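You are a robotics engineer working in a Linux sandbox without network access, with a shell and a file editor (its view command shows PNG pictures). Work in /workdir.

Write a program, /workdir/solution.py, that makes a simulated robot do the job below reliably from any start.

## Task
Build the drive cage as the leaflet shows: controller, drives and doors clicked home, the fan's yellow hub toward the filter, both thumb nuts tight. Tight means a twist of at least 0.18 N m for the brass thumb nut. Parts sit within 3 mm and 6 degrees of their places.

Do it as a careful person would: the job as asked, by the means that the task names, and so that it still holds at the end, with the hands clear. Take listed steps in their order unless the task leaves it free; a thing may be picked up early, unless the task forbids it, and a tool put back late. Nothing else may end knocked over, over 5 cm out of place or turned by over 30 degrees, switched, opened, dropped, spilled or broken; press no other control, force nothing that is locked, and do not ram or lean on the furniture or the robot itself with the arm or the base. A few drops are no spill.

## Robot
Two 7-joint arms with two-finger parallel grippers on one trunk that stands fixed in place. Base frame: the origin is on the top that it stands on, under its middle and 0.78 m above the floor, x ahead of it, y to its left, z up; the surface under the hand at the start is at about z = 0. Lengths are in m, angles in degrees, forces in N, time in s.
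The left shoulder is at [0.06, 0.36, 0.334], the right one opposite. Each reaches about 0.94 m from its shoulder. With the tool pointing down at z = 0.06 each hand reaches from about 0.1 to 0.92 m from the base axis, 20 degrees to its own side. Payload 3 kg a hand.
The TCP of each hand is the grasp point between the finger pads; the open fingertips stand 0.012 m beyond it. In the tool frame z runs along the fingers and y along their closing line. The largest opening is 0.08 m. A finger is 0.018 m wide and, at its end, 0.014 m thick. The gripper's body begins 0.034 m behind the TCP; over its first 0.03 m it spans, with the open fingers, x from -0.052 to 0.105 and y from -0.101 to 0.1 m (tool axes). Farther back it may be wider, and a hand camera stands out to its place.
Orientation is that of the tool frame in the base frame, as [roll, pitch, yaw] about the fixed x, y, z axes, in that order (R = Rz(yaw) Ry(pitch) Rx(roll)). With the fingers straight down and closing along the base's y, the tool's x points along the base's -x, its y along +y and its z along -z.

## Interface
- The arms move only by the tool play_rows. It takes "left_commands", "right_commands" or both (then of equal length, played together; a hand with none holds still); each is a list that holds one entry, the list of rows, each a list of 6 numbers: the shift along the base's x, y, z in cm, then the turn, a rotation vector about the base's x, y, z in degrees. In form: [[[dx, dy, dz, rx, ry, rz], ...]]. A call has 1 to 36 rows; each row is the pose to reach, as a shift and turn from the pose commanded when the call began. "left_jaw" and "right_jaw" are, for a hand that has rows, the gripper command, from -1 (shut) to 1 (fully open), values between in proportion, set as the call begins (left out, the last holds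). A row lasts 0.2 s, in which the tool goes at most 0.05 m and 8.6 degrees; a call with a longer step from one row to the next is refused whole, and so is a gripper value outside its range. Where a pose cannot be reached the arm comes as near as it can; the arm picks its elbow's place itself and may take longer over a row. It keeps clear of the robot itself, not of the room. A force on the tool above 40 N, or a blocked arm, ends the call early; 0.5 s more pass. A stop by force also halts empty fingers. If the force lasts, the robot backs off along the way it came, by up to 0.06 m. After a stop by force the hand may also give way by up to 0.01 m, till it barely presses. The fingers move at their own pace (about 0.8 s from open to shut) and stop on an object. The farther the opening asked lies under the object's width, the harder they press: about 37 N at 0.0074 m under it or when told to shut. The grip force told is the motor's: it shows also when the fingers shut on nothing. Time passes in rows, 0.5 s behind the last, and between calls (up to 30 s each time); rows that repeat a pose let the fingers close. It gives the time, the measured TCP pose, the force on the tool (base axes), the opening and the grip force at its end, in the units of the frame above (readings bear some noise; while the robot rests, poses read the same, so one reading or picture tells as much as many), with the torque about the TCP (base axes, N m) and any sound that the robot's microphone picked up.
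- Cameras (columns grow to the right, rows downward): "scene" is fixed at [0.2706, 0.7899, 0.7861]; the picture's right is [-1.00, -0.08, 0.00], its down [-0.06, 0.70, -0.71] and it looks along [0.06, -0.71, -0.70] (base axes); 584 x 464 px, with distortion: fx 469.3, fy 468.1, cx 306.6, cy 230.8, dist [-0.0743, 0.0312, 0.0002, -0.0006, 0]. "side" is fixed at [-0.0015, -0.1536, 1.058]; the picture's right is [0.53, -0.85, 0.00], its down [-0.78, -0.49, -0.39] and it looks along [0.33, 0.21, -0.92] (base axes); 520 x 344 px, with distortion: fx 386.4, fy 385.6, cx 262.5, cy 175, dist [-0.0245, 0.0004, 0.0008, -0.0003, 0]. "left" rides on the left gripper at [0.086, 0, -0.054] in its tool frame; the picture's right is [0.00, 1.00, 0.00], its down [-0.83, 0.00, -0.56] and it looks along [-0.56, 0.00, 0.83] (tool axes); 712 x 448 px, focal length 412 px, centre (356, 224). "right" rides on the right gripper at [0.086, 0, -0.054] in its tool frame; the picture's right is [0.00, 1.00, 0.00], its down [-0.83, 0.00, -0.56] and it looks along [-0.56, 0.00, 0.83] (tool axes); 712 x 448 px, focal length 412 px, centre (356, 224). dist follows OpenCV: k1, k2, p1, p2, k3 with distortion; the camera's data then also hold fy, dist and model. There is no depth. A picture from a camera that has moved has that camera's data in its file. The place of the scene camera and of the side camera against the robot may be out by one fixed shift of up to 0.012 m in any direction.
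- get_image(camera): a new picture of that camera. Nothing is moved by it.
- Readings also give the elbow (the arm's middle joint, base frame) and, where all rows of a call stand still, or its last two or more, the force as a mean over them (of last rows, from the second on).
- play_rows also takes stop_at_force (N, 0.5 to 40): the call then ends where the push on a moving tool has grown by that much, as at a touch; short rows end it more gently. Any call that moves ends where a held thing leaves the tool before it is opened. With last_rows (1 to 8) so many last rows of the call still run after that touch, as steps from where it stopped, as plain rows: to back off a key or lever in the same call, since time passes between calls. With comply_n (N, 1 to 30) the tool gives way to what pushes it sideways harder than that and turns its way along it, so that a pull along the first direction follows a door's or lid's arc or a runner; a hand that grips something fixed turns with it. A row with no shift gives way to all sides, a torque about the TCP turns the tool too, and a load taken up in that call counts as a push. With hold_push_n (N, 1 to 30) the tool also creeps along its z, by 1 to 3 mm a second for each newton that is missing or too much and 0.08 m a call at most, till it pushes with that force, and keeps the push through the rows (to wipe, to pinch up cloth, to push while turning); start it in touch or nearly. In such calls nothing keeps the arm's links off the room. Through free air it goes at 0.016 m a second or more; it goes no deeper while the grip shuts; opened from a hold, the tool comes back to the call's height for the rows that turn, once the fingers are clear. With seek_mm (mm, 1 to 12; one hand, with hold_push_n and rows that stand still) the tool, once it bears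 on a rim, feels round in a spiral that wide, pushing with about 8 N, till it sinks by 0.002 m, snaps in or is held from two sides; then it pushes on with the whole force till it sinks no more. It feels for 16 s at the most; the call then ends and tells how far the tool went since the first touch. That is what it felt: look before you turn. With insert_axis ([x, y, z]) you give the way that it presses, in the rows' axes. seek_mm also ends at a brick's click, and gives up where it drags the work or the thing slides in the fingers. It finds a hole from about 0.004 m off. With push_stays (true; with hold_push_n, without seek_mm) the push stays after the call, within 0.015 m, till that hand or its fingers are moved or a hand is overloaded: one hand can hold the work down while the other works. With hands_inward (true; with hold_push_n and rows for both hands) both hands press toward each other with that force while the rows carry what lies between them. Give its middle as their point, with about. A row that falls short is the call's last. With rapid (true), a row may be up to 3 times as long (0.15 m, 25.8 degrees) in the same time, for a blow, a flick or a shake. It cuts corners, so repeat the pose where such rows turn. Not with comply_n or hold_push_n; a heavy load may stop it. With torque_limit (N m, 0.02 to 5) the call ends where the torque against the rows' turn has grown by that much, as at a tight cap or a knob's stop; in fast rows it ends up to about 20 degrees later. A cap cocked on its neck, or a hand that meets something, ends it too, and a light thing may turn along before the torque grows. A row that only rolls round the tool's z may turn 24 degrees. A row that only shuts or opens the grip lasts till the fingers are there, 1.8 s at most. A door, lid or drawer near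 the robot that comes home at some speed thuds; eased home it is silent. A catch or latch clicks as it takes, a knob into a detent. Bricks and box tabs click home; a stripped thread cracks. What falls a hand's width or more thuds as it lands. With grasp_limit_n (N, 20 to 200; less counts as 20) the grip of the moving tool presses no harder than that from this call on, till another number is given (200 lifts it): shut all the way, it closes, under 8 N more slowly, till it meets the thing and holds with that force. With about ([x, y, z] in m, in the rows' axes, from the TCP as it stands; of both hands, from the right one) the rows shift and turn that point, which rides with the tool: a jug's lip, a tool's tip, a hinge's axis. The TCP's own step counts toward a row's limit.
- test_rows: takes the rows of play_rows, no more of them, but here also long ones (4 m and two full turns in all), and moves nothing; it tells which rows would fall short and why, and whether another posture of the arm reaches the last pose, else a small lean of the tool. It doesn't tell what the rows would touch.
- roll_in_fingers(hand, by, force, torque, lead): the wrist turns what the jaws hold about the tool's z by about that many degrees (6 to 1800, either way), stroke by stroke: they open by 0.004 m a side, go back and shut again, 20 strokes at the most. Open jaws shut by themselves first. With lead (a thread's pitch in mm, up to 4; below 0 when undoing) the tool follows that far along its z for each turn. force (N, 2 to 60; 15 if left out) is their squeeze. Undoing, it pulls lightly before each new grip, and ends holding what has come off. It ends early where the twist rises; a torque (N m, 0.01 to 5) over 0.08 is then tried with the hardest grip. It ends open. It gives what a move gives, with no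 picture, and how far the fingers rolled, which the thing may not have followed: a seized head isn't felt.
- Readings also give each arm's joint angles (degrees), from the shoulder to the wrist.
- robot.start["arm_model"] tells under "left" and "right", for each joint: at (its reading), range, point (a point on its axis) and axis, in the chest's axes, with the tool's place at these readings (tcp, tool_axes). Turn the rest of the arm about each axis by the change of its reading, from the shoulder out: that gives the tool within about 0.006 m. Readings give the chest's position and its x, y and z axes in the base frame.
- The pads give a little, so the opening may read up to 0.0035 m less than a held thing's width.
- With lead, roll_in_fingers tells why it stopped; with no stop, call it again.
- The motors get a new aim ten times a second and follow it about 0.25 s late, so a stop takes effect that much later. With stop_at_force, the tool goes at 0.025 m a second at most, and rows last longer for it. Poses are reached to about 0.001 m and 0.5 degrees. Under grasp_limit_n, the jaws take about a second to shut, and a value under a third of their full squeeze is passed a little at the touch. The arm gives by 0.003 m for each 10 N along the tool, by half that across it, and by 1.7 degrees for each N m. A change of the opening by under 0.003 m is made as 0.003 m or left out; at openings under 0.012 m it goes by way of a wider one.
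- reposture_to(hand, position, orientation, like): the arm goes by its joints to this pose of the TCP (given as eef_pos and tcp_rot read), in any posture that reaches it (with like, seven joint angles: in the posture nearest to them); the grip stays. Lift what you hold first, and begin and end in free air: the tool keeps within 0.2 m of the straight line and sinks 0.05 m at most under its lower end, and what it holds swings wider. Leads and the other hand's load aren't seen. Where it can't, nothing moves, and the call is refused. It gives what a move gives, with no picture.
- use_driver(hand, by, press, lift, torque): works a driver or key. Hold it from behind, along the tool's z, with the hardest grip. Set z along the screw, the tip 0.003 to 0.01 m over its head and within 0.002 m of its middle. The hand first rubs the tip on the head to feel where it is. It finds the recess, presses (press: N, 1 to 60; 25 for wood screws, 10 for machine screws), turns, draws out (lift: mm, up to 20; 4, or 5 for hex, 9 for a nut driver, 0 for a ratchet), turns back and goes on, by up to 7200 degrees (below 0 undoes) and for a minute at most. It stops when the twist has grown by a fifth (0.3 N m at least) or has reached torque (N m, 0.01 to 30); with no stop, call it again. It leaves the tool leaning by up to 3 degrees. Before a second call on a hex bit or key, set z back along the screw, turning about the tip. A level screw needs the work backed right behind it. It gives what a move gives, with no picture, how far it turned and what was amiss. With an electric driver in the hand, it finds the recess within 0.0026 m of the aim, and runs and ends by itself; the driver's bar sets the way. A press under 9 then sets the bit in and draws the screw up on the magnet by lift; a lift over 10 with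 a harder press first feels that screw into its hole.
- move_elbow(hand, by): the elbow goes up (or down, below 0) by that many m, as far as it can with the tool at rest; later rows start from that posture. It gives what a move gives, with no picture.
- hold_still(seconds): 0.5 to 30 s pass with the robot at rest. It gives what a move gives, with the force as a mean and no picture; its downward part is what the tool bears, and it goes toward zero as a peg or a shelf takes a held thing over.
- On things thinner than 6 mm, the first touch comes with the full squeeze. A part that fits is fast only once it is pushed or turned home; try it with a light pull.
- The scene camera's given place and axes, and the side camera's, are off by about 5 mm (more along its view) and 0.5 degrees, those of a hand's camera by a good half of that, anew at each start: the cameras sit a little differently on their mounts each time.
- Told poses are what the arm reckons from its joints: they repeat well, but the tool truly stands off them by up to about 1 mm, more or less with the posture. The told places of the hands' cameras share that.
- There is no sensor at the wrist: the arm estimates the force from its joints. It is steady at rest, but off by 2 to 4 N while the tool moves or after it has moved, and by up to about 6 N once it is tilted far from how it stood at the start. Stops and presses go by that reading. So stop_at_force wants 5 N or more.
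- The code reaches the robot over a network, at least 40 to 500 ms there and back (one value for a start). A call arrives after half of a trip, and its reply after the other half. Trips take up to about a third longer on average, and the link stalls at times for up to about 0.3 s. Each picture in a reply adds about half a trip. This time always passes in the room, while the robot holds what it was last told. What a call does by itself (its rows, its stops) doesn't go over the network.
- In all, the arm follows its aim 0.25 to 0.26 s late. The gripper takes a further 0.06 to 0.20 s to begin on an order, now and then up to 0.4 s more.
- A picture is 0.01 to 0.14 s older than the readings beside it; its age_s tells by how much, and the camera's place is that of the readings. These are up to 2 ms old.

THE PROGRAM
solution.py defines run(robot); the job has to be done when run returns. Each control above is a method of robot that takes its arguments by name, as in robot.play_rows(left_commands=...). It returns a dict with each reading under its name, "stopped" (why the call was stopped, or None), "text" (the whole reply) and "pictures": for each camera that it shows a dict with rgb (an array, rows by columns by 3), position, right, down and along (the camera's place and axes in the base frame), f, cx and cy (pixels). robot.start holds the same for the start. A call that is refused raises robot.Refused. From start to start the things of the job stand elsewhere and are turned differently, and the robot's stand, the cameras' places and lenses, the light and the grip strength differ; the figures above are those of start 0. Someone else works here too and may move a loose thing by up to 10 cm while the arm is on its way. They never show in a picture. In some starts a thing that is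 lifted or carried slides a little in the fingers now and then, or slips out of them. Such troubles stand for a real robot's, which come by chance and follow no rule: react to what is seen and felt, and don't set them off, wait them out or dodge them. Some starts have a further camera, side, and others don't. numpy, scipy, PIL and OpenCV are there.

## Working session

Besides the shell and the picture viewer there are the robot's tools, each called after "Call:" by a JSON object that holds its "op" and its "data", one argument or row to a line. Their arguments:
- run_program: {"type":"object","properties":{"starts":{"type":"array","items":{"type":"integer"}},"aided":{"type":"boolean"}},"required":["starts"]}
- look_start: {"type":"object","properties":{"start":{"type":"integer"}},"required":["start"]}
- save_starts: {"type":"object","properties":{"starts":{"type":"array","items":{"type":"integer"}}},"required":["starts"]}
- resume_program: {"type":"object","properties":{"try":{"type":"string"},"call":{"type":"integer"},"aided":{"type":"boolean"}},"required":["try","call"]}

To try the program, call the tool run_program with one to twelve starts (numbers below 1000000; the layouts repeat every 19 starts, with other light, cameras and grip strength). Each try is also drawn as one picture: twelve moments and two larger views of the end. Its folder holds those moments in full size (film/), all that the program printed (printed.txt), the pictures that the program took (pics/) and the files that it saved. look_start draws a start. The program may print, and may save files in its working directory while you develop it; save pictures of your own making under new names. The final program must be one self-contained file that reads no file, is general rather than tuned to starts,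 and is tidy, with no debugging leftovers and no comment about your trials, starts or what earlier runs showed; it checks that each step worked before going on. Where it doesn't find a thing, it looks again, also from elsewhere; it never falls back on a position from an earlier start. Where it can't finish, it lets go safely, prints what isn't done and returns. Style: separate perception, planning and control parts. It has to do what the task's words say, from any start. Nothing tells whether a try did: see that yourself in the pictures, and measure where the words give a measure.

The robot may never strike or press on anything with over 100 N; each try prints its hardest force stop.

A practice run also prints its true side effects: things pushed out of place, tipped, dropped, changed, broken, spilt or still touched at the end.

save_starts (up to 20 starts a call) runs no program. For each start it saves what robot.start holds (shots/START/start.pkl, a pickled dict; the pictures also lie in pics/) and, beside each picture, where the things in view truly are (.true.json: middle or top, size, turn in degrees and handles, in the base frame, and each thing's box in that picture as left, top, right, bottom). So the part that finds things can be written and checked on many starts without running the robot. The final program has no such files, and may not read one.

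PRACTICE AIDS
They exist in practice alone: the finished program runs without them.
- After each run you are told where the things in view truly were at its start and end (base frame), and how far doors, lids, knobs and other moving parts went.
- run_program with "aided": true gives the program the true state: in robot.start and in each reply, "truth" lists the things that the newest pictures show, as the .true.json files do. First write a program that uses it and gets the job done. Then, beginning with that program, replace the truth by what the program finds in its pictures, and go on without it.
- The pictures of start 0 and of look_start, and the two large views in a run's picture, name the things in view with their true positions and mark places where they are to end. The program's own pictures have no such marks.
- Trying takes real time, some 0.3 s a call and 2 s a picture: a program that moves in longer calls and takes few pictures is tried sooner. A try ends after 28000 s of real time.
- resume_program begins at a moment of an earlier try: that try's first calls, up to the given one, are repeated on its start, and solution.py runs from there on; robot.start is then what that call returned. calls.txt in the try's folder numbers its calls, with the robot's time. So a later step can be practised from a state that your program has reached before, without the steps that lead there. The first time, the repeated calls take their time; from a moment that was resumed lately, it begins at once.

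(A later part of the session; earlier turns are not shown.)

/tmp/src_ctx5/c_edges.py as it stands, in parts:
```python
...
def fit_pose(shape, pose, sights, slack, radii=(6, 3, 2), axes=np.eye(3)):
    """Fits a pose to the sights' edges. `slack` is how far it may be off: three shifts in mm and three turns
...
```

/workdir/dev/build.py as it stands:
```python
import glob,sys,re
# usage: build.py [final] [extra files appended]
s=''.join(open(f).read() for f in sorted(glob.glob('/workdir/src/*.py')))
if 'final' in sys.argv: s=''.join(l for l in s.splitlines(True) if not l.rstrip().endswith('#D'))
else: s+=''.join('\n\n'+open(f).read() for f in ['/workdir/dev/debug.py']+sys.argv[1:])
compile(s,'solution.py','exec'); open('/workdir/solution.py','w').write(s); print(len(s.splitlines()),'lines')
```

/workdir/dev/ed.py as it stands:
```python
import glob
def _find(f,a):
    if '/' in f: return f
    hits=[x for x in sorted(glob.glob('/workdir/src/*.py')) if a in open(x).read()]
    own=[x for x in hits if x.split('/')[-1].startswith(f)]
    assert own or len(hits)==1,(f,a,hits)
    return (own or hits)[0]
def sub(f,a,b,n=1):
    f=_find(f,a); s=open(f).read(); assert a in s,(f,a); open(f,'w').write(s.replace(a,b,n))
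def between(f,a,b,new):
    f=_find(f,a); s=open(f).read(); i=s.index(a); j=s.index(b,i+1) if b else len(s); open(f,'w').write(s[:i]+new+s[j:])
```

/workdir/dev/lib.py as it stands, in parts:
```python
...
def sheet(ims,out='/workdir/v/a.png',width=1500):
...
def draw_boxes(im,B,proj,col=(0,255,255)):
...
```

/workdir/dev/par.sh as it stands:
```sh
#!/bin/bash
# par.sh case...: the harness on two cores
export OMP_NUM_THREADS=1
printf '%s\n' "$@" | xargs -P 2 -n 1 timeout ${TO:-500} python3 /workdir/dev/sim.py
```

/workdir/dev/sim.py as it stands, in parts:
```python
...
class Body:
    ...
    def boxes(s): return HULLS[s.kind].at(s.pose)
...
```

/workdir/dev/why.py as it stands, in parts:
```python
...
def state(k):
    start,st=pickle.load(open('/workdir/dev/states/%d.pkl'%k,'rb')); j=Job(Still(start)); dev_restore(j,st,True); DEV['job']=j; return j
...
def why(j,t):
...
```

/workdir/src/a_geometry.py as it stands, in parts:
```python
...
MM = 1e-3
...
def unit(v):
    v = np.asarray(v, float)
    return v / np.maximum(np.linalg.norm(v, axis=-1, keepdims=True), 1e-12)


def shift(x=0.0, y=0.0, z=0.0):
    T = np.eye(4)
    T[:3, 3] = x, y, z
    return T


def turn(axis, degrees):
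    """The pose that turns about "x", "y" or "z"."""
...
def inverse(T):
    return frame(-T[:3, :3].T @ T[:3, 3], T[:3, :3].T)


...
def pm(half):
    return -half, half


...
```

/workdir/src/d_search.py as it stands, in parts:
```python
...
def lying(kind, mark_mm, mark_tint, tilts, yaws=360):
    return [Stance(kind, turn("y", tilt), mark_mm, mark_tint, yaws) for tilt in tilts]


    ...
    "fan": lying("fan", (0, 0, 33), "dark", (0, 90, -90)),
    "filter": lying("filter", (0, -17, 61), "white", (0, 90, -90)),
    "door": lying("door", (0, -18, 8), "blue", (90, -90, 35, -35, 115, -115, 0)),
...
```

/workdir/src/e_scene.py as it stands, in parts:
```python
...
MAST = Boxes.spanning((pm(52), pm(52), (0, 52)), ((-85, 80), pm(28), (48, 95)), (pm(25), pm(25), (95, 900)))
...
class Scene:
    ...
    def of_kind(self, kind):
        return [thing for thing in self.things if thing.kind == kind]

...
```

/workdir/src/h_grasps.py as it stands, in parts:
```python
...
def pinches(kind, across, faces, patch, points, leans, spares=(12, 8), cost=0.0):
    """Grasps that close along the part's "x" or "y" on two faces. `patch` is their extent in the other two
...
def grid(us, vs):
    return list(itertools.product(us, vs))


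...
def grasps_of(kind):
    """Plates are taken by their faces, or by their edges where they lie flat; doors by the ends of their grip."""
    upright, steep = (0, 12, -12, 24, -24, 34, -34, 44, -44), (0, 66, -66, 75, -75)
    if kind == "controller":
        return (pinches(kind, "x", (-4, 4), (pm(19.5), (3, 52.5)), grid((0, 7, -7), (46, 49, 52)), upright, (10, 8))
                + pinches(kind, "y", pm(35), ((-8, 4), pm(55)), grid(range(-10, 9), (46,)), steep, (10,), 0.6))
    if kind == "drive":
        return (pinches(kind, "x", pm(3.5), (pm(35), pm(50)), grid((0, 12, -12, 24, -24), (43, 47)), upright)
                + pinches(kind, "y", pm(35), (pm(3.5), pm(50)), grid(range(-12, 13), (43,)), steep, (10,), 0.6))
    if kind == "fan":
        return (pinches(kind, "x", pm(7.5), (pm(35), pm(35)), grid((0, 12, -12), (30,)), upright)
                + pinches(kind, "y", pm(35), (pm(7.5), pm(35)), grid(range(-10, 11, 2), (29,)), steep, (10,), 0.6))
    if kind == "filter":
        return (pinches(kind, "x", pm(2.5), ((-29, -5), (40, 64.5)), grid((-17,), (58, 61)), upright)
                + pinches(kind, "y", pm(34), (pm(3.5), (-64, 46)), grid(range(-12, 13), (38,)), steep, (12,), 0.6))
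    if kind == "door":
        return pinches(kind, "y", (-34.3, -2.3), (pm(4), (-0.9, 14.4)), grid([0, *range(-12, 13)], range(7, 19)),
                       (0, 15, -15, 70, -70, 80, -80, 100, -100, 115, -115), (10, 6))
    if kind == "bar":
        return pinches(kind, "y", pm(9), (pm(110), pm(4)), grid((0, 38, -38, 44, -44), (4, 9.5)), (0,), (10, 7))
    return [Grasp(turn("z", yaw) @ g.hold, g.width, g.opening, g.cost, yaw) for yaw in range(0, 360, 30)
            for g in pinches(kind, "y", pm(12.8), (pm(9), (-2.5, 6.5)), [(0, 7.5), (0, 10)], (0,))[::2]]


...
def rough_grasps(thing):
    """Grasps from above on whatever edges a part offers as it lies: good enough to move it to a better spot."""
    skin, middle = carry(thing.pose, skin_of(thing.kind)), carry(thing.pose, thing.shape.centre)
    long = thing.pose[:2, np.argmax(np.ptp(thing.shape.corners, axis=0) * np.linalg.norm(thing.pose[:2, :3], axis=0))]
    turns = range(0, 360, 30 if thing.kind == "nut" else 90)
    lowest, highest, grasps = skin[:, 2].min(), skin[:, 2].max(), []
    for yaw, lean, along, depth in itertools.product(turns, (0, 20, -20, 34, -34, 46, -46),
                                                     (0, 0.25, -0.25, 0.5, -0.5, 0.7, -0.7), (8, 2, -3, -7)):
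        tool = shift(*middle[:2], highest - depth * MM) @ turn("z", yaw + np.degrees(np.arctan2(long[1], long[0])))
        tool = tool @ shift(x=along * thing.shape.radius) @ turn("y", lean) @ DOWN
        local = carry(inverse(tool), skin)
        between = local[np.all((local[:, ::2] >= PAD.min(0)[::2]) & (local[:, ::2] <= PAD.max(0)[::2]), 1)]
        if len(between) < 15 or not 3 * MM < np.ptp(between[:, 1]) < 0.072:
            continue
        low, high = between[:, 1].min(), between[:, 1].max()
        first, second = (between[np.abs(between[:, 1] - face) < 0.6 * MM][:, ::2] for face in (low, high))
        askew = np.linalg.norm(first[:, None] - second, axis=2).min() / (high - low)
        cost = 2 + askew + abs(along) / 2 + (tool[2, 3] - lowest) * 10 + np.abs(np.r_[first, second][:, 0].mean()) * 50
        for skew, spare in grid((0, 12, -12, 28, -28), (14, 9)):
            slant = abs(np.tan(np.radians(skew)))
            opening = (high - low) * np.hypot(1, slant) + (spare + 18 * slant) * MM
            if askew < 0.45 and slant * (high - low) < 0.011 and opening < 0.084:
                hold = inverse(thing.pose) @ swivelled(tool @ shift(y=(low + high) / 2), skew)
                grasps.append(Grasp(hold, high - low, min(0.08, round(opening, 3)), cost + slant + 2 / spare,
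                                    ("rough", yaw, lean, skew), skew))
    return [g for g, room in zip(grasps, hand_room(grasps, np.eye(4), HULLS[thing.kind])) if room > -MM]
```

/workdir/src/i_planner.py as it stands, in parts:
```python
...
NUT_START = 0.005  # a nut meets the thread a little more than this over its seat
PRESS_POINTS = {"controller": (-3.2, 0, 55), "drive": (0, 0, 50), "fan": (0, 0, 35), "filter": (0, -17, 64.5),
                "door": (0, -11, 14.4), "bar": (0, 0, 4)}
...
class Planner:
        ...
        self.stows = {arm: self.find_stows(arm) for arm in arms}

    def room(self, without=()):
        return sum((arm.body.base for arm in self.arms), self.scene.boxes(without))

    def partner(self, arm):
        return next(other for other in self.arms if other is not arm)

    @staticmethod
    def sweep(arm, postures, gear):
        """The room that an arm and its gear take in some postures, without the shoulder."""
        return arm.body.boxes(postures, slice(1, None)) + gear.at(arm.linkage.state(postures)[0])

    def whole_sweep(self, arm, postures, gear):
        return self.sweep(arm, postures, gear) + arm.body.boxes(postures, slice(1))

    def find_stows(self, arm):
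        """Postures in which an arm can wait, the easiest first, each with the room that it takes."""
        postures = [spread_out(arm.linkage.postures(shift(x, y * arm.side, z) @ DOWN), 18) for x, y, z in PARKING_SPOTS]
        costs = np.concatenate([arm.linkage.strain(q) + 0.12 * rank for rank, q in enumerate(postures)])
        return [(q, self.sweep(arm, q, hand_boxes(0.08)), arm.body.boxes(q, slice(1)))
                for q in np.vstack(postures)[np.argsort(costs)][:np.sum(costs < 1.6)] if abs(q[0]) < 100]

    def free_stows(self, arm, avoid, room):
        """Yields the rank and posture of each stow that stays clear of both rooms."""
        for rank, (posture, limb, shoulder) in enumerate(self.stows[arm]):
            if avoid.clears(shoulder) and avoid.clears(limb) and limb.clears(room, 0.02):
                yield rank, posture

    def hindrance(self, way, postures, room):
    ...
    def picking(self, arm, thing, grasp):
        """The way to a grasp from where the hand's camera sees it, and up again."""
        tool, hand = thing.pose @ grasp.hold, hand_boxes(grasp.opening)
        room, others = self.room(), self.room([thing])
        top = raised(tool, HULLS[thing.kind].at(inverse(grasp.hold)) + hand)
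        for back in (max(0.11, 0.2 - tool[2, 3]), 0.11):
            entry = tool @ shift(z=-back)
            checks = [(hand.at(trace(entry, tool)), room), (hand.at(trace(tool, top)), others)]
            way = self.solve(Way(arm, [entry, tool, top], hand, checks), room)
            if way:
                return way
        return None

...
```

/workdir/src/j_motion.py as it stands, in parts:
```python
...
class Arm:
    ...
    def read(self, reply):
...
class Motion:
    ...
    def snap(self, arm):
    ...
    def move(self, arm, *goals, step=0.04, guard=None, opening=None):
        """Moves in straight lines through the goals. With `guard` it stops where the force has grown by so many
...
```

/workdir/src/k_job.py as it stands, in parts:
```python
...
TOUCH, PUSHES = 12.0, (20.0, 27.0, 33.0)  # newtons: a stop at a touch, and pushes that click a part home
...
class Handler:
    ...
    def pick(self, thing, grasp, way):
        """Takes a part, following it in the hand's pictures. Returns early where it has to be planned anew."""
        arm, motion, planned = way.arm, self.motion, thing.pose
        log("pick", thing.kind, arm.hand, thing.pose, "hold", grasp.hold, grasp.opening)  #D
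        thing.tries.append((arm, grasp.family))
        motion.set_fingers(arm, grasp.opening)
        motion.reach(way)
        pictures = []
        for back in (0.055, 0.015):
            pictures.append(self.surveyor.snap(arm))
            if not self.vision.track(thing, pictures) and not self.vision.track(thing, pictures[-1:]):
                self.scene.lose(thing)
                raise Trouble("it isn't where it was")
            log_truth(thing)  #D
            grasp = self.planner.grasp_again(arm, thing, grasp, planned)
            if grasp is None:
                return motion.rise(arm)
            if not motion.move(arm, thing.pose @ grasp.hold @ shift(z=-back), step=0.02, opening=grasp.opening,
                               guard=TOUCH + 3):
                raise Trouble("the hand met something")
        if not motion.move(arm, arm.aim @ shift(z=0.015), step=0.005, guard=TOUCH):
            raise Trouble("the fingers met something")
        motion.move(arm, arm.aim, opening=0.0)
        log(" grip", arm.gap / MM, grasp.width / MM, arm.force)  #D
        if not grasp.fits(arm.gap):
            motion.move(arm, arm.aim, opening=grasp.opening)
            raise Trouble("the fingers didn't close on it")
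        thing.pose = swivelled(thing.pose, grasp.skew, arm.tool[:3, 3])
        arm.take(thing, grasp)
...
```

View /workdir/v/b.png

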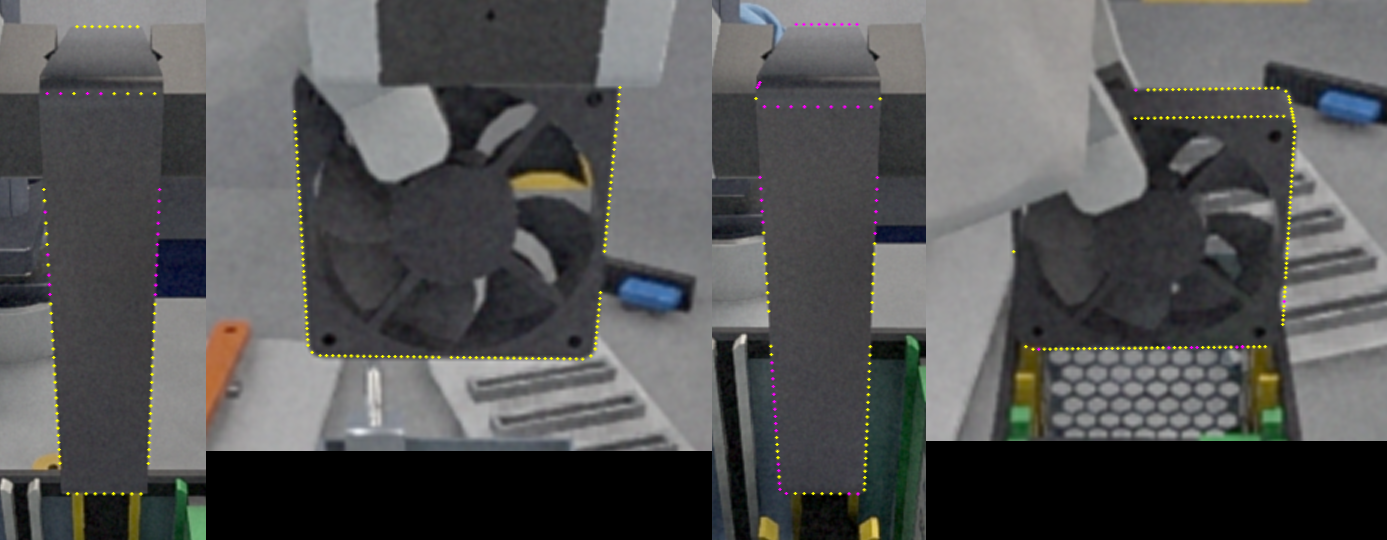

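```bash
cd /workdir && python3 - <<'E'
exec(open('dev/ed.py').read())
between('e_view','    @staticmethod\n    def held_pose','\n\n\n# =====','''    @staticmethod
    def held_pose(thing, tool, sights):
        """The fit of a held part, which may have slid or turned between the pads."""
        axes = tool[:3, :3]
        fit = fit_pose(thing.shape, thing.pose, sights, (1, 0.5, 1, 0.5, 1.2, 0.5), (4, 2, 2), axes)
        guesses = [(0, 0, 0, 10), (0, 0, -4, 6), (0, 0, 4, 6)] + list(itertools.product((0, -8, 8), (0, 8, 16), (0, -12, 12), [20]))
        for rank, (dx, dz, angle, radius) in enumerate(guesses):
            if fit.support > (0.9 if rank < 3 else 0.7):
                break
            guess = tool @ shift(dx * MM, 0, dz * MM) @ turn("y", angle) @ inverse(tool) @ thing.pose
            other = fit_pose(thing.shape, guess, sights, (5, 0.7, 5, 0.8, 8, 0.8), (radius, radius // 2, 3, 2), axes)
            if other.support > fit.support + 0.04 and other.count > 0.5 * fit.count:
                fit = other
        return fit''')
sub('h','((-29, -5), (40, 64.5)), grid((-17,), (58, 61))','((-28, -4), (40, 64)), grid((-16,), (58, 61))')
sub('h','pinches(kind, "y", pm(34), (pm(3.5), (-64, 46)), grid(range(-12, 13), (38,)), steep, (12,), 0.6)','pinches(kind, "y", pm(35), (pm(3.5), (-64, 46)), grid(range(-12, 13), (38,)), steep, (10,), 0.6)')
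sub('i','"filter": (0, -17, 64.5)','"filter": (0, -16, 64.2)')
sub('d','lying("filter", (0, -17, 61)','lying("filter", (0, -16, 61)')
E
export OMP_NUM_THREADS=1; (KIND=fan python3 dev/t_held.py 027_start0 027_start5 | cut -c12- &  KIND=door python3 dev/t_held.py 027_start5 | grep , | cut -c12-; wait)
cat > /tmp/b.py <<'E'
exec(open('/workdir/dev/why.py').read())
ims=[]
for k,xy in ((9,(.131,-.023)),(13,(.428,.099))):
    j=state(k); im=np.full((520,700,3),255,np.uint8); res=.0012
    def proj(X): return np.c_[350-(X[:,1]-xy[1])/res,260-(X[:,0]-xy[0])/res],np.ones(len(X),bool)
    for t in j.scene.things: 
        B=t.boxes(); draw_boxes(im,B,proj,(0,0,200) if t.kind=='door' else (0,0,0))
    draw_boxes(im,MAST,proj,(200,0,0)); draw_boxes(im,j.arms[0].body.base+j.arms[1].body.base,proj,(200,0,0)); ims.append(im)
    t=min(j.scene.of_kind('door'),key=lambda t:np.linalg.norm(t.pose[:2,3]-xy)); why(j,t)
sheet(ims)
E
python3 /tmp/b.py
```

```text
[66, 67] fan 0.91 191 in tool <0.4 -0.1 32.2|-155.6 -0.2 90.1> step <0.1 -0.8 0.5|0.3 0.2 -0.5> err [0.5 0.5 0.5] yaw -90.0 tilt 0
[68, 69] fan 0.77 184 in tool <0.4 -1.0 32.7|-157.3 -0.3 90.4> step <-0.9 -0.2 -0.4|-1.7 -0.1 -0.3> err [-0.4  1.   0.1] yaw -90.0 tilt 0
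[70, 71] fan 0.90 186 in tool <-0.1 -0.3 32.2|-155.7 -0.4 90.5> step <0.7 -0.2 0.6|1.6 0.1 -0.2> err [-0.2  0.9  0.4] yaw -89.0 tilt 2
[72, 73] fan 0.85 194 in tool <0.3 -0.6 32.6|-156.1 -0.3 90.4> step <-0.3 0.2 -0.5|-0.4 -0.0 0.2> err [ 0.1  0.6 -0.1] yaw -89.0 tilt 0
[84, 85] fan 0.83 235 in tool <0.4 -0.8 29.4|-179.7 -1.3 90.3> step <-0.8 -0.1 0.5|0.3 1.3 -0.4> err [0.3 0.8 0.4] yaw -90.0 tilt 1
[86, 87] fan 0.76 127 in tool <0.5 -1.0 29.4|179.5 -1.1 90.1> step <-0.2 0.1 0.0|-0.7 -0.1 0.1> err [-0.2  0.3  0.2] yaw -90.0 tilt 0
[115, 116] door 0.64 196 in tool <3.4 -17.8 14.9|-179.8 15.4 -0.2> step <-0.5 -0.0 0.3|0.4 -0.2 0.3> err [-0.5  0.7  0.7] yaw -90.0 tilt 1
[117, 118] door 0.68 134 in tool <3.5 -17.8 15.1|-179.9 15.9 -0.5> step <0.0 -0.0 -0.2|-0.0 -0.4 0.3> err [-0.1  0.2  0.4] yaw -90.0 tilt 0
[128, 129] door 0.70 228 in tool <3.1 -17.8 14.4|179.9 15.2 -0.6> step <-0.5 -0.3 0.2|0.2 -0.1 0.3> err [-0.3  0.9  0.4] yaw -90.0 tilt 1
[130, 131] door 0.71 129 in tool <3.3 -17.7 14.7|179.9 15.4 -0.9> step <0.1 -0.1 -0.3|0.0 -0.2 0.3> err [-0.2  0.1  0.4] yaw -90.0 tilt 1
[148, 149] door 0.75 194 in tool <-4.0 17.6 14.4|-179.8 12.9 -179.7> step <0.4 -0.3 0.1|0.2 2.2 -0.3> err [-1.1  0.2  0.2] yaw -90.0 tilt 1
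[150, 151] door 0.68 101 in tool <-3.5 18.1 14.6|180.0 17.4 -179.2> step <-0.5 0.5 -0.1|-0.3 -4.5 -0.4> err [-0.8  0.6  0.1] yaw -90.0 tilt 3
[161, 162] door 0.74 200 in tool <-4.0 18.1 14.8|-179.8 12.6 -179.7> step <0.1 0.2 -0.1|-0.0 2.4 -0.3> err [-0.2  0.2 -0.2] yaw -90.0 tilt 1
[163, 164] door 0.54 105 in tool <-3.8 18.4 15.0|179.3 15.8 -179.8> step <-0.2 0.3 -0.2|-0.9 -3.2 0.1> err [ 0.   0.5 -0.5] yaw -90.0 tilt 3
door <131.2 -23.5 11.0|117.8 -90.0 0.0>
   fine 0 {}
   rough 0 {}
door <427.6 99.2 11.0|26.5 -90.0 0.0>
   fine 0 {}
   rough 4 {'left check0': 4, 'right check0': 4}Traceback (most recent call last):
  File "<stdin>", line 2, in <module>
  File "<string>", line 11, in between
ValueError: substring not found
```

View /workdir/v/a.png

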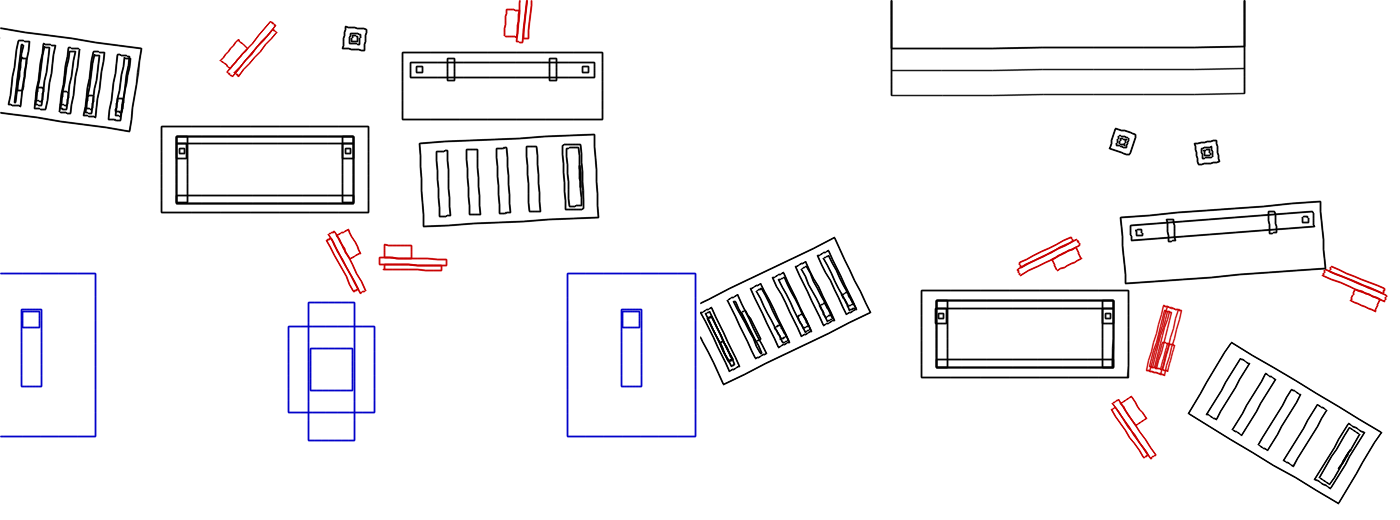

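```bash
cd /workdir && cat > /tmp/e.py <<'E'
exec(open('/workdir/dev/ed.py').read())
between('e_view','    @staticmethod\n    def held_pose',None,'''    @staticmethod
    def held_pose(thing, tool, sights):
        """The fit of a held part, which may have slid or turned between the pads."""
        axes = tool[:3, :3]
        fit = fit_pose(thing.shape, thing.pose, sights, (1, 0.5, 1, 0.5, 1.2, 0.5), (4, 2, 2), axes)
        guesses = [(0, 0, 0, 10), (0, 0, -4, 6), (0, 0, 4, 6), *itertools.product((0, -8, 8), (0, 8, 16), (0, -12, 12), [20])]
        for rank, (dx, dz, angle, radius) in enumerate(guesses):
            if fit.support > (0.9 if rank < 3 else 0.7):
                break
            guess = tool @ shift(dx * MM, 0, dz * MM) @ turn("y", angle) @ inverse(tool) @ thing.pose
            other = fit_pose(thing.shape, guess, sights, (5, 0.7, 5, 0.8, 8, 0.8), (radius, radius // 2, 3, 2), axes)
            if other.support > fit.support + 0.04 and other.count > 0.5 * fit.count:
                fit = other
        return fit
''')
sub('h','((-29, -5), (40, 64.5)), grid((-17,), (58, 61))','((-28, -4), (40, 64)), grid((-16,), (58, 61))')
sub('h','pinches(kind, "y", pm(34), (pm(3.5), (-64, 46)), grid(range(-12, 13), (38,)), steep, (12,), 0.6)','pinches(kind, "y", pm(35), (pm(3.5), (-64, 46)), grid(range(-12, 13), (38,)), steep, (10,), 0.6)')
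sub('i','"filter": (0, -17, 64.5)','"filter": (0, -16, 64.2)')
sub('d','lying("filter", (0, -17, 61)','lying("filter", (0, -16, 61)')
sub('i','''        for back in (max(0.11, 0.2 - tool[2, 3]), 0.11):
            entry = tool @ shift(z=-back)
            checks''','''        back, up = -tool[:3, 2], np.array([0, 0, 1.0])
        for away in (back * max(0.11, 0.2 - tool[2, 3]), back * 0.11, unit(back + up) * 0.12, up * 0.12):
            entry = shift(*away) @ tool
            checks''')
sub('k','''        pictures = []
        for back in (0.055, 0.015):
            pictures.append(self.surveyor.snap(arm))
''','''        pictures, away = [], unit((way.poses[0] - way.poses[1])[:3, 3])
        for back in (0.055, 0.015):
            pictures.append(self.surveyor.snap(arm))
''')
sub('k','''motion.move(arm, thing.pose @ grasp.hold @ shift(z=-back), step=0.02, opening=grasp.opening,
                               guard=TOUCH + 3):''','''motion.move(arm, shift(*away * back) @ thing.pose @ grasp.hold, step=0.02, opening=grasp.opening,
                               guard=TOUCH + 3):''')
sub('k','motion.move(arm, arm.aim @ shift(z=0.015), step=0.005, guard=TOUCH)','motion.move(arm, thing.pose @ grasp.hold, step=0.005, guard=TOUCH)')
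sub('h','grid((0, 12, -12, 28, -28), (14, 9))','grid((0, 10, -10, 20, -20, 30, -30), (14, 9))')
E
python3 /tmp/e.py && export OMP_NUM_THREADS=1 && (KIND=fan python3 dev/t_held.py 027_start0 027_start5 | cut -c12- &  KIND=door python3 dev/t_held.py 027_start5 | grep , | cut -c12-; wait) && FROM=7 dev/par.sh 9 13
```

```text
[66, 67] fan 0.91 190 in tool <0.4 -0.0 32.2|-155.6 -0.2 90.0> step <0.2 -0.8 0.5|0.3 0.1 -0.3> err [0.5 0.4 0.5] yaw -90.0 tilt 0
[68, 69] fan 0.83 183 in tool <0.5 -0.7 32.5|-156.1 -0.2 90.1> step <-0.6 -0.0 -0.3|-0.5 -0.0 0.0> err [-0.2  0.8  0.3] yaw -90.0 tilt 0
[70, 71] fan 0.89 182 in tool <-0.1 -0.3 32.3|-155.8 -0.4 90.6> step <0.6 -0.2 0.6|1.5 0.1 -0.2> err [-0.3  0.9  0.3] yaw -89.0 tilt 2
[72, 73] fan 0.85 195 in tool <0.3 -0.7 32.6|-155.9 -0.4 90.4> step <-0.4 0.2 -0.5|-0.3 -0.0 0.1> err [ 0.2  0.7 -0. ] yaw -89.0 tilt 0
[84, 85] fan 0.83 242 in tool <0.5 -0.6 29.4|180.0 -1.1 90.1> step <-0.7 0.0 0.6|0.0 1.1 -0.2> err [0.4 0.6 0.4] yaw -90.0 tilt 1
[86, 87] fan 0.75 129 in tool <0.5 -1.0 29.4|179.8 -1.1 90.2> step <-0.2 0.1 -0.0|-0.5 -0.1 0.1> err [-0.2  0.3  0.1] yaw -90.0 tilt 0
[115, 116] door 0.65 199 in tool <3.4 -17.8 14.9|-179.8 15.4 -0.2> step <-0.5 -0.0 0.3|0.4 -0.2 0.3> err [-0.5  0.7  0.7] yaw -90.0 tilt 1
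[117, 118] door 0.67 135 in tool <3.5 -17.8 15.1|-179.8 15.8 -0.4> step <0.0 -0.1 -0.2|0.0 -0.4 0.2> err [-0.1  0.2  0.4] yaw -90.0 tilt 0
[128, 129] door 0.69 224 in tool <3.2 -17.8 14.4|180.0 15.2 -0.6> step <-0.5 -0.3 0.2|0.2 -0.1 0.3> err [-0.3  0.9  0.4] yaw -90.0 tilt 1
[130, 131] door 0.74 149 in tool <3.1 -17.8 14.7|179.9 15.5 -0.6> step <-0.1 -0.0 -0.3|-0.1 -0.2 -0.0> err [-0.1  0.3  0.5] yaw -90.0 tilt 1
[148, 149] door 0.76 193 in tool <-3.9 17.6 14.4|-179.9 13.5 -179.7> step <0.4 -0.3 0.1|0.1 1.6 -0.2> err [-1.1  0.2  0.2] yaw -90.0 tilt 1
[150, 151] door 0.68 101 in tool <-3.5 18.1 14.6|180.0 17.4 -179.2> step <-0.5 0.5 -0.1|-0.3 -4.5 -0.4> err [-0.8  0.6  0.1] yaw -90.0 tilt 3
[161, 162] door 0.75 202 in tool <-3.9 18.0 14.8|-179.8 13.6 -180.0> step <0.1 0.2 -0.1|0.0 1.4 -0.1> err [-0.2  0.2 -0.2] yaw -90.0 tilt 1
[163, 164] door 0.64 99 in tool <-3.9 18.2 15.0|179.9 18.4 -179.5> step <-0.1 0.2 -0.1|-0.3 -5.7 -0.2> err [-0.1  0.4 -0.4] yaw -90.0 tilt 3
13:0 OK | cpu 19 robot 898 calls 253 pics 77 picks 12 drops 0 {}
9:0 FAILED at 10: the door doesn't go into its place | cpu 45 robot 275 calls 160 pics 35 picks 7 drops 0 {'door: no hand can take a door': 10}
```

```bash
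cd /workdir && python3 dev/build.py
```

```text
2562 lines
```

Call:
{"op": "run_program", "data": {
  "starts": [1,2,3,4,6,8],
  "aided": true
}}

```text
start 1: the program ran to its end; ended at 1709 s after 656 calls; force stops 0; side effects: none; picture: runs/028_start1/film.png
truly, at the start (base frame, m): cage fan middle [0.277, -0.179, 0.043], turned -92.0 degrees; dust filter middle [0.337, 0.574, 0.072], turned -106.0 degrees; lock bar middle [0.41, -0.105, 0.019], turned -90.0 degrees; slim drive middle [0.294, 0.424, 0.058], turned -106.0 degrees; slim drive middle [0.302, 0.453, 0.058], turned -106.0 degrees; slim drive middle [0.31, 0.482, 0.058], turned -106.0 degrees; slim drive middle [0.318, 0.511, 0.058], turned -106.0 degrees; bay door middle [0.565, -0.01, 0.011], turned -155.0 degrees; bay door middle [0.417, 0.232, 0.011], turned -55.0 degrees; bay door middle [0.188, -0.089, 0.011], turned 173.0 degrees; bay door middle [0.188, 0.066, 0.011], turned -179.0 degrees; brass thumb nut middle [0.468, 0.127, 0.007], turned 16.0 degrees; brass thumb nut middle [0.135, -0.235, 0.007], turned 66.0 degrees; controller board middle [0.327, 0.539, 0.063], turned -106.0 degrees; drive rest middle [0.315, 0.499, 0.014], turned -106.0 degrees; drive cage frame middle [0.29, 0.18, 0.083], turned -90.0 degrees
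truly, at the end (base frame, m): cage fan middle [0.29, 0.127, 0.097], turned -90.0 degrees; dust filter middle [0.29, 0.1, 0.084], turned -90.0 degrees; lock bar middle [0.312, 0.179, 0.139], turned -90.0 degrees; slim drive middle [0.29, 0.158, 0.07], turned -90.0 degrees; slim drive middle [0.29, 0.182, 0.07], turned -90.0 degrees; slim drive middle [0.29, 0.206, 0.07], turned -90.0 degrees; slim drive middle [0.29, 0.23, 0.07], turned -90.0 degrees; bay door middle [0.29, 0.23, 0.136], turned -90.0 degrees; bay door middle [0.29, 0.206, 0.136], turned -90.0 degrees; bay door middle [0.29, 0.182, 0.136], turned -90.0 degrees; bay door middle [0.29, 0.158, 0.136], turned -90.0 degrees; brass thumb nut middle [0.312, 0.28, 0.15], turned 19.0 degrees; brass thumb nut middle [0.312, 0.08, 0.15], turned 102.0 degrees; controller board middle [0.29, 0.252, 0.075], turned -90.0 degrees; drive rest middle [0.315, 0.499, 0.014], turned -106.0 degrees; drive cage leaflet middle [0.651, 0.276, 0.133], turned -91.0 degrees
The drive cage is built.
real time 1056 s, robot 1709 s, 174 pictures

start 2: the program ran to its end; ended at 1564 s after 712 calls; force stops 1, the hardest at 40 N; side effects: none; picture: runs/028_start2/film.png
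truly, at the start (base frame, m): cage fan middle [0.315, -0.328, 0.043], turned -90.0 degrees; dust filter middle [0.257, 0.396, 0.072], turned -96.0 degrees; lock bar middle [0.458, -0.297, 0.019], turned -88.0 degrees; slim drive middle [0.241, 0.241, 0.058], turned -96.0 degrees; slim drive middle [0.244, 0.271, 0.058], turned -96.0 degrees; slim drive middle [0.247, 0.3, 0.058], turned -96.0 degrees; slim drive middle [0.25, 0.33, 0.058], turned -96.0 degrees; bay door middle [0.233, -0.01, 0.011], turned -96.0 degrees; bay door middle [0.5, -0.073, 0.011], turned 108.0 degrees; bay door middle [0.355, -0.42, 0.011], turned 168.0 degrees; bay door middle [0.193, -0.245, 0.011], turned -90.0 degrees; brass thumb nut middle [0.528, -0.255, 0.007], turned -36.0 degrees; brass thumb nut middle [0.331, -0.113, 0.007], turned 52.0 degrees; controller board middle [0.253, 0.36, 0.063], turned -96.0 degrees; drive cage leaflet middle [0.709, -0.052, 0.133], turned -96.0 degrees; lock bar rest middle [0.438, -0.298, 0.008], turned -88.0 degrees
truly, at the end (base frame, m): cage fan middle [0.34, -0.022, 0.097], turned -90.0 degrees; dust filter middle [0.34, -0.05, 0.084], turned -90.0 degrees; lock bar middle [0.362, 0.03, 0.139], turned -90.0 degrees; slim drive middle [0.34, 0.032, 0.07], turned -90.0 degrees; slim drive middle [0.34, 0.008, 0.07], turned -90.0 degrees; slim drive middle [0.34, 0.056, 0.07], turned -90.0 degrees; slim drive middle [0.34, 0.08, 0.07], turned -90.0 degrees; bay door middle [0.34, 0.056, 0.136], turned -90.0 degrees; bay door middle [0.34, 0.08, 0.136], turned -90.0 degrees; bay door middle [0.34, 0.032, 0.136], turned -90.0 degrees; bay door middle [0.34, 0.008, 0.136], turned -90.0 degrees; brass thumb nut middle [0.362, 0.13, 0.15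], turned -41.0 degrees; brass thumb nut middle [0.362, -0.07, 0.15], turned 47.0 degrees; controller board middle [0.34, 0.103, 0.075], turned -90.0 degrees; lock bar rest middle [0.438, -0.298, 0.008], turned -88.0 degrees
controller: the left arm was stopped: stopped in row 6 (left hand): the held thing left the tool; the commanded pose is now the measured one
door: it isn't where it was
door: it caught on the way in
nut: it isn't where it was
The drive cage is built.
real time 978 s, robot 1564 s, 181 pictures

start 3: the program ran to its end; ended at 1282 s after 643 calls; force stops 0; side effects: none; picture: runs/028_start3/film.png
truly, at the start (base frame, m): cage fan middle [0.281, -0.347, 0.043], turned -86.0 degrees; dust filter middle [0.35, 0.294, 0.072], turned -55.0 degrees; lock bar middle [0.41, -0.305, 0.019], turned -90.0 degrees; slim drive middle [0.441, 0.167, 0.058], turned -55.0 degrees; slim drive middle [0.423, 0.191, 0.058], turned -55.0 degrees; slim drive middle [0.406, 0.216, 0.058], turned -55.0 degrees; slim drive middle [0.388, 0.24, 0.058], turned -55.0 degrees; bay door middle [0.481, -0.281, 0.011], turned 97.0 degrees; bay door middle [0.138, -0.066, 0.011], turned 7.0 degrees; bay door middle [0.174, -0.249, 0.013], turned 130.0 degrees; bay door middle [0.065, -0.09, 0.011], turned -131.0 degrees; brass thumb nut middle [0.228, -0.436, 0.007], turned 76.0 degrees; brass thumb nut middle [0.485, -0.228, 0.007], turned 30.0 degrees; controller board middle [0.371, 0.264, 0.063], turned -55.0 degrees; drive cage leaflet middle [0.657, 0.051, 0.133], turned -94.0 degrees; lock bar rest middle [0.39, -0.305, 0.008], turned -90.0 degrees
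truly, at the end (base frame, m): cage fan middle [0.29, -0.072, 0.097], turned -90.0 degrees; dust filter middle [0.291, -0.1, 0.084], turned -90.0 degrees; lock bar middle [0.41, -0.305, 0.019], turned -90.0 degrees; slim drive middle [0.29, 0.006, 0.07], turned -90.0 degrees; slim drive middle [0.29, 0.03, 0.07], turned -90.0 degrees; slim drive middle [0.29, -0.042, 0.07], turned -90.0 degrees; slim drive middle [0.29, -0.018, 0.07], turned -90.0 degrees; bay door middle [0.29, 0.03, 0.136], turned -90.0 degrees; bay door middle [0.29, 0.006, 0.136], turned -90.0 degrees; bay door middle [0.455, -0.013, 0.013], turned 180.0 degrees; bay door middle [0.29, -0.018, 0.136], turned -90.0 degrees; brass thumb nut middle [0.228, -0.436, 0.007], turned 76.0 degrees; brass thumb nut middle [0.485, -0.228, 0.007], turned 30.0 degrees; controller board middle [0.29, 0.053, 0.075], turned -90.0 degrees; lock bar rest middle [0.39, -0.305, 0.008], turned -90.0 degrees; beeper middle [0.33, 0.584, 0.017], turned -90.0 degrees
door: it caught on the way in
door: it caught on the way in
door: it caught on the way in
door: the left arm fell short
door: the left arm fell short
door: the left arm fell short
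door: the fingers didn't close on it
door: the left arm fell short
door: the left arm fell short
door: it isn't where it was
door: the left arm fell short
door: it caught on the way in
door: it caught on the way in
Stopped: the door doesn't go into its place
Not done: door, bar, nut, nut
real time 754 s, robot 1282 s, 163 pictures

start 4: the program ran to its end; ended at 2898 s after 1299 calls; force stops 0; side effects: none; picture: runs/028_start4/film.png
truly, at the start (base frame, m): cage fan middle [0.28, -0.354, 0.043], turned -89.0 degrees; dust filter middle [0.337, 0.36, 0.072], turned -54.0 degrees; lock bar middle [0.432, -0.286, 0.019], turned -102.0 degrees; slim drive middle [0.429, 0.234, 0.058], turned -54.0 degrees; slim drive middle [0.412, 0.259, 0.058], turned -54.0 degrees; slim drive middle [0.394, 0.283, 0.058], turned -54.0 degrees; slim drive middle [0.376, 0.307, 0.058], turned -54.0 degrees; bay door middle [0.157, -0.14, 0.011], turned -51.0 degrees; bay door middle [0.163, 0.016, 0.011], turned 57.0 degrees; bay door middle [0.428, -0.037, 0.011], turned 109.0 degrees; bay door middle [0.408, -0.11, 0.011], turned -75.0 degrees; brass thumb nut middle [0.369, -0.32, 0.015], turned -160.0 degrees; brass thumb nut middle [0.198, -0.067, 0.007], turned 72.0 degrees; controller board middle [0.359, 0.331, 0.063], turned -54.0 degrees; drive cage leaflet middle [0.604, -0.077, 0.133], turned -93.0 degrees; drive rest middle [0.383, 0.297, 0.014], turned -54.0 degrees
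truly, at the end (base frame, m): cage fan middle [0.29, -0.022, 0.097], turned -90.0 degrees; dust filter middle [0.29, -0.05, 0.084], turned -90.0 degrees; lock bar middle [0.432, -0.286, 0.019], turned -102.0 degrees; slim drive middle [0.29, 0.08, 0.07], turned -90.0 degrees; slim drive middle [0.29, 0.032, 0.07], turned -90.0 degrees; slim drive middle [0.29, 0.056, 0.07], turned -90.0 degrees; slim drive middle [0.29, 0.008, 0.07], turned -90.0 degrees; bay door middle [0.599, 0.27, 0.011], turned 92.0 degrees; bay door middle [0.29, 0.056, 0.136], turned -90.0 degrees; bay door middle [0.29, 0.032, 0.136], turned -90.0 degrees; bay door middle [0.29, 0.08, 0.136], turned -90.0 degrees; brass thumb nut middle [0.369, -0.32, 0.015], turned -160.0 degrees; brass thumb nut middle [0.198, -0.067, 0.007], turned 72.0 degrees; controller board middle [0.29, 0.103, 0.075], turned -90.0 degrees; drive rest middle [0.383, 0.297, 0.014], turned -54.0 degrees; lock bar rest middle [0.413, -0.282, 0.008], turned -102.0 degrees
door: it can't be made out in the fingers
door: it can't be made out in the fingers
door: it caught on the way in
door: it caught on the way in
door: no hand gets a good hold of it
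door: no hand gets a good hold of it
door: no hand gets a good hold of it
door: no hand gets a good hold of it
door: it isn't where it was
door: no hand gets a good hold of it
door: no hand gets a good hold of it
door: no hand gets a good hold of it
door: no hand gets a good hold of it
door: no hand gets a good hold of it
Stopped: the door doesn't go into its place
Not done: door, bar, nut, nut
real time 1477 s, robot 2898 s, 247 pictures

start 6: the program ran to its end; ended at 1601 s after 647 calls; force stops 0; side effects: none; picture: runs/028_start6/film.png
truly, at the start (base frame, m): cage fan middle [0.315, -0.428, 0.043], turned -90.0 degrees; dust filter middle [0.252, 0.303, 0.072], turned -88.0 degrees; lock bar middle [0.484, -0.325, 0.019], turned -89.0 degrees; slim drive middle [0.259, 0.147, 0.058], turned -88.0 degrees; slim drive middle [0.258, 0.177, 0.058], turned -88.0 degrees; slim drive middle [0.256, 0.207, 0.058], turned -88.0 degrees; slim drive middle [0.255, 0.237, 0.058], turned -88.0 degrees; bay door middle [0.284, -0.522, 0.011], turned -126.0 degrees; bay door middle [0.342, -0.224, 0.013], turned -98.0 degrees; bay door middle [0.242, -0.201, 0.011], turned -88.0 degrees; bay door middle [0.203, -0.435, 0.011], turned -115.0 degrees; brass thumb nut middle [0.22, -0.082, 0.007], turned -43.0 degrees; brass thumb nut middle [0.593, -0.363, 0.007], turned 40.0 degrees; controller board middle [0.254, 0.266, 0.063], turned -88.0 degrees; drive cage frame middle [0.34, -0.07, 0.083], turned -90.0 degrees; lock bar rest middle [0.464, -0.326, 0.008], turned -89.0 degrees
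truly, at the end (base frame, m): cage fan middle [0.34, -0.122, 0.097], turned -90.0 degrees; dust filter middle [0.34, -0.15, 0.084], turned -90.0 degrees; lock bar middle [0.362, -0.07, 0.139], turned -90.0 degrees; slim drive middle [0.34, -0.02, 0.07], turned -90.0 degrees; slim drive middle [0.34, -0.044, 0.07], turned -90.0 degrees; slim drive middle [0.34, -0.068, 0.07], turned -90.0 degrees; slim drive middle [0.34, -0.092, 0.07], turned -90.0 degrees; bay door middle [0.34, -0.02, 0.136], turned -90.0 degrees; bay door middle [0.34, -0.068, 0.136], turned -91.0 degrees; bay door middle [0.34, -0.044, 0.136], turned -90.0 degrees; bay door middle [0.34, -0.092, 0.136], turned -90.0 degrees; brass thumb nut middle [0.362, -0.17, 0.15], turned -67.0 degrees; brass thumb nut middle [0.362, 0.03, 0.15], turned 41.0 degrees; controller board middle [0.34, 0.003, 0.075], turned -90.0 degrees; bay door rest middle [0.315, -0.35, 0.01], turned -90.0 degrees; lock bar rest middle [0.464, -0.326, 0.008], turned -89.0 degrees
fan: the right arm was stopped: stopped in row 6 (right hand): the held thing left the tool; the commanded pose is now the measured one
filter: it caught on the way in
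nut: it isn't where it was
nut: it isn't where it was
The drive cage is built.
real time 877 s, robot 1601 s, 173 pictures

start 8: the program ran to its end; ended at 869 s after 851 calls; force stops 0; side effects: cage door1 is still touched; picture: runs/028_start8/film.png
truly, at the start (base frame, m): cage fan middle [0.381, -0.322, 0.043], turned -85.0 degrees; dust filter middle [0.453, 0.406, 0.072], turned -109.0 degrees; lock bar middle [0.532, -0.25, 0.019], turned -88.0 degrees; slim drive middle [0.402, 0.259, 0.058], turned -109.0 degrees; slim drive middle [0.412, 0.287, 0.058], turned -109.0 degrees; slim drive middle [0.421, 0.315, 0.058], turned -109.0 degrees; slim drive middle [0.431, 0.344, 0.058], turned -109.0 degrees; bay door middle [0.194, -0.066, 0.011], turned -165.0 degrees; bay door middle [0.476, -0.339, 0.019], turned -171.0 degrees; bay door middle [0.506, -0.084, 0.011], turned 107.0 degrees; bay door middle [0.392, -0.43, 0.011], turned -137.0 degrees; brass thumb nut middle [0.437, 0.02, 0.007], turned -26.0 degrees; brass thumb nut middle [0.465, -0.255, 0.01], turned -121.0 degrees; controller board middle [0.441, 0.372, 0.063], turned -109.0 degrees; drive cage leaflet middle [0.69, 0.091, 0.133], turned -85.0 degrees; lock bar rest middle [0.512, -0.251, 0.008], turned -88.0 degrees
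truly, at the end (base frame, m): cage fan middle [0.34, -0.022, 0.097], turned -90.0 degrees; dust filter middle [0.34, -0.05, 0.084], turned -90.0 degrees; lock bar middle [0.532, -0.25, 0.019], turned -88.0 degrees; slim drive middle [0.34, 0.056, 0.07], turned -90.0 degrees; slim drive middle [0.34, 0.08, 0.07], turned -90.0 degrees; slim drive middle [0.34, 0.032, 0.07], turned -90.0 degrees; slim drive middle [0.34, 0.008, 0.07], turned -90.0 degrees; bay door middle [0.194, -0.066, 0.011], turned -165.0 degrees; bay door middle [0.42, -0.483, 0.203], turned 0.0 degrees; bay door middle [0.506, -0.084, 0.011], turned 107.0 degrees; bay door middle [0.34, 0.08, 0.136], turned -90.0 degrees; brass thumb nut middle [0.437, 0.02, 0.007], turned -26.0 degrees; brass thumb nut middle [0.465, -0.255, 0.01], turned -121.0 degrees; controller board middle [0.34, 0.103, 0.075], turned -90.0 degrees; bay door rest middle [0.375, -0.245, 0.01], turned -85.0 degrees; lock bar rest middle [0.512, -0.251, 0.008], turned -88.0 degrees
drive: it isn't where it was
fan: it isn't where it was
door: the right arm was stopped: stopped in row 6 (right hand): the held thing left the tool; the commanded pose is now the measured one
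door: there is no free way for the right arm
door: there is no free way for the right arm
door: there is no free way for the right arm
door: there is no free way for the right arm
door: there is no free way for the right arm
door: there is no free way for the right arm
door: there is no free way for the right arm
door: there is no free way for the right arm
door: there is no free way for the right arm
door: there is no free way for the right arm
Stopped: the door doesn't go into its place
Not done: door, door, door, bar, nut, nut
Clearing up: there is no room to set it down
Clearing up: there is no room to set it down
Clearing up: there is no room to set it down
real time 601 s, robot 869 s, 110 pictures
```

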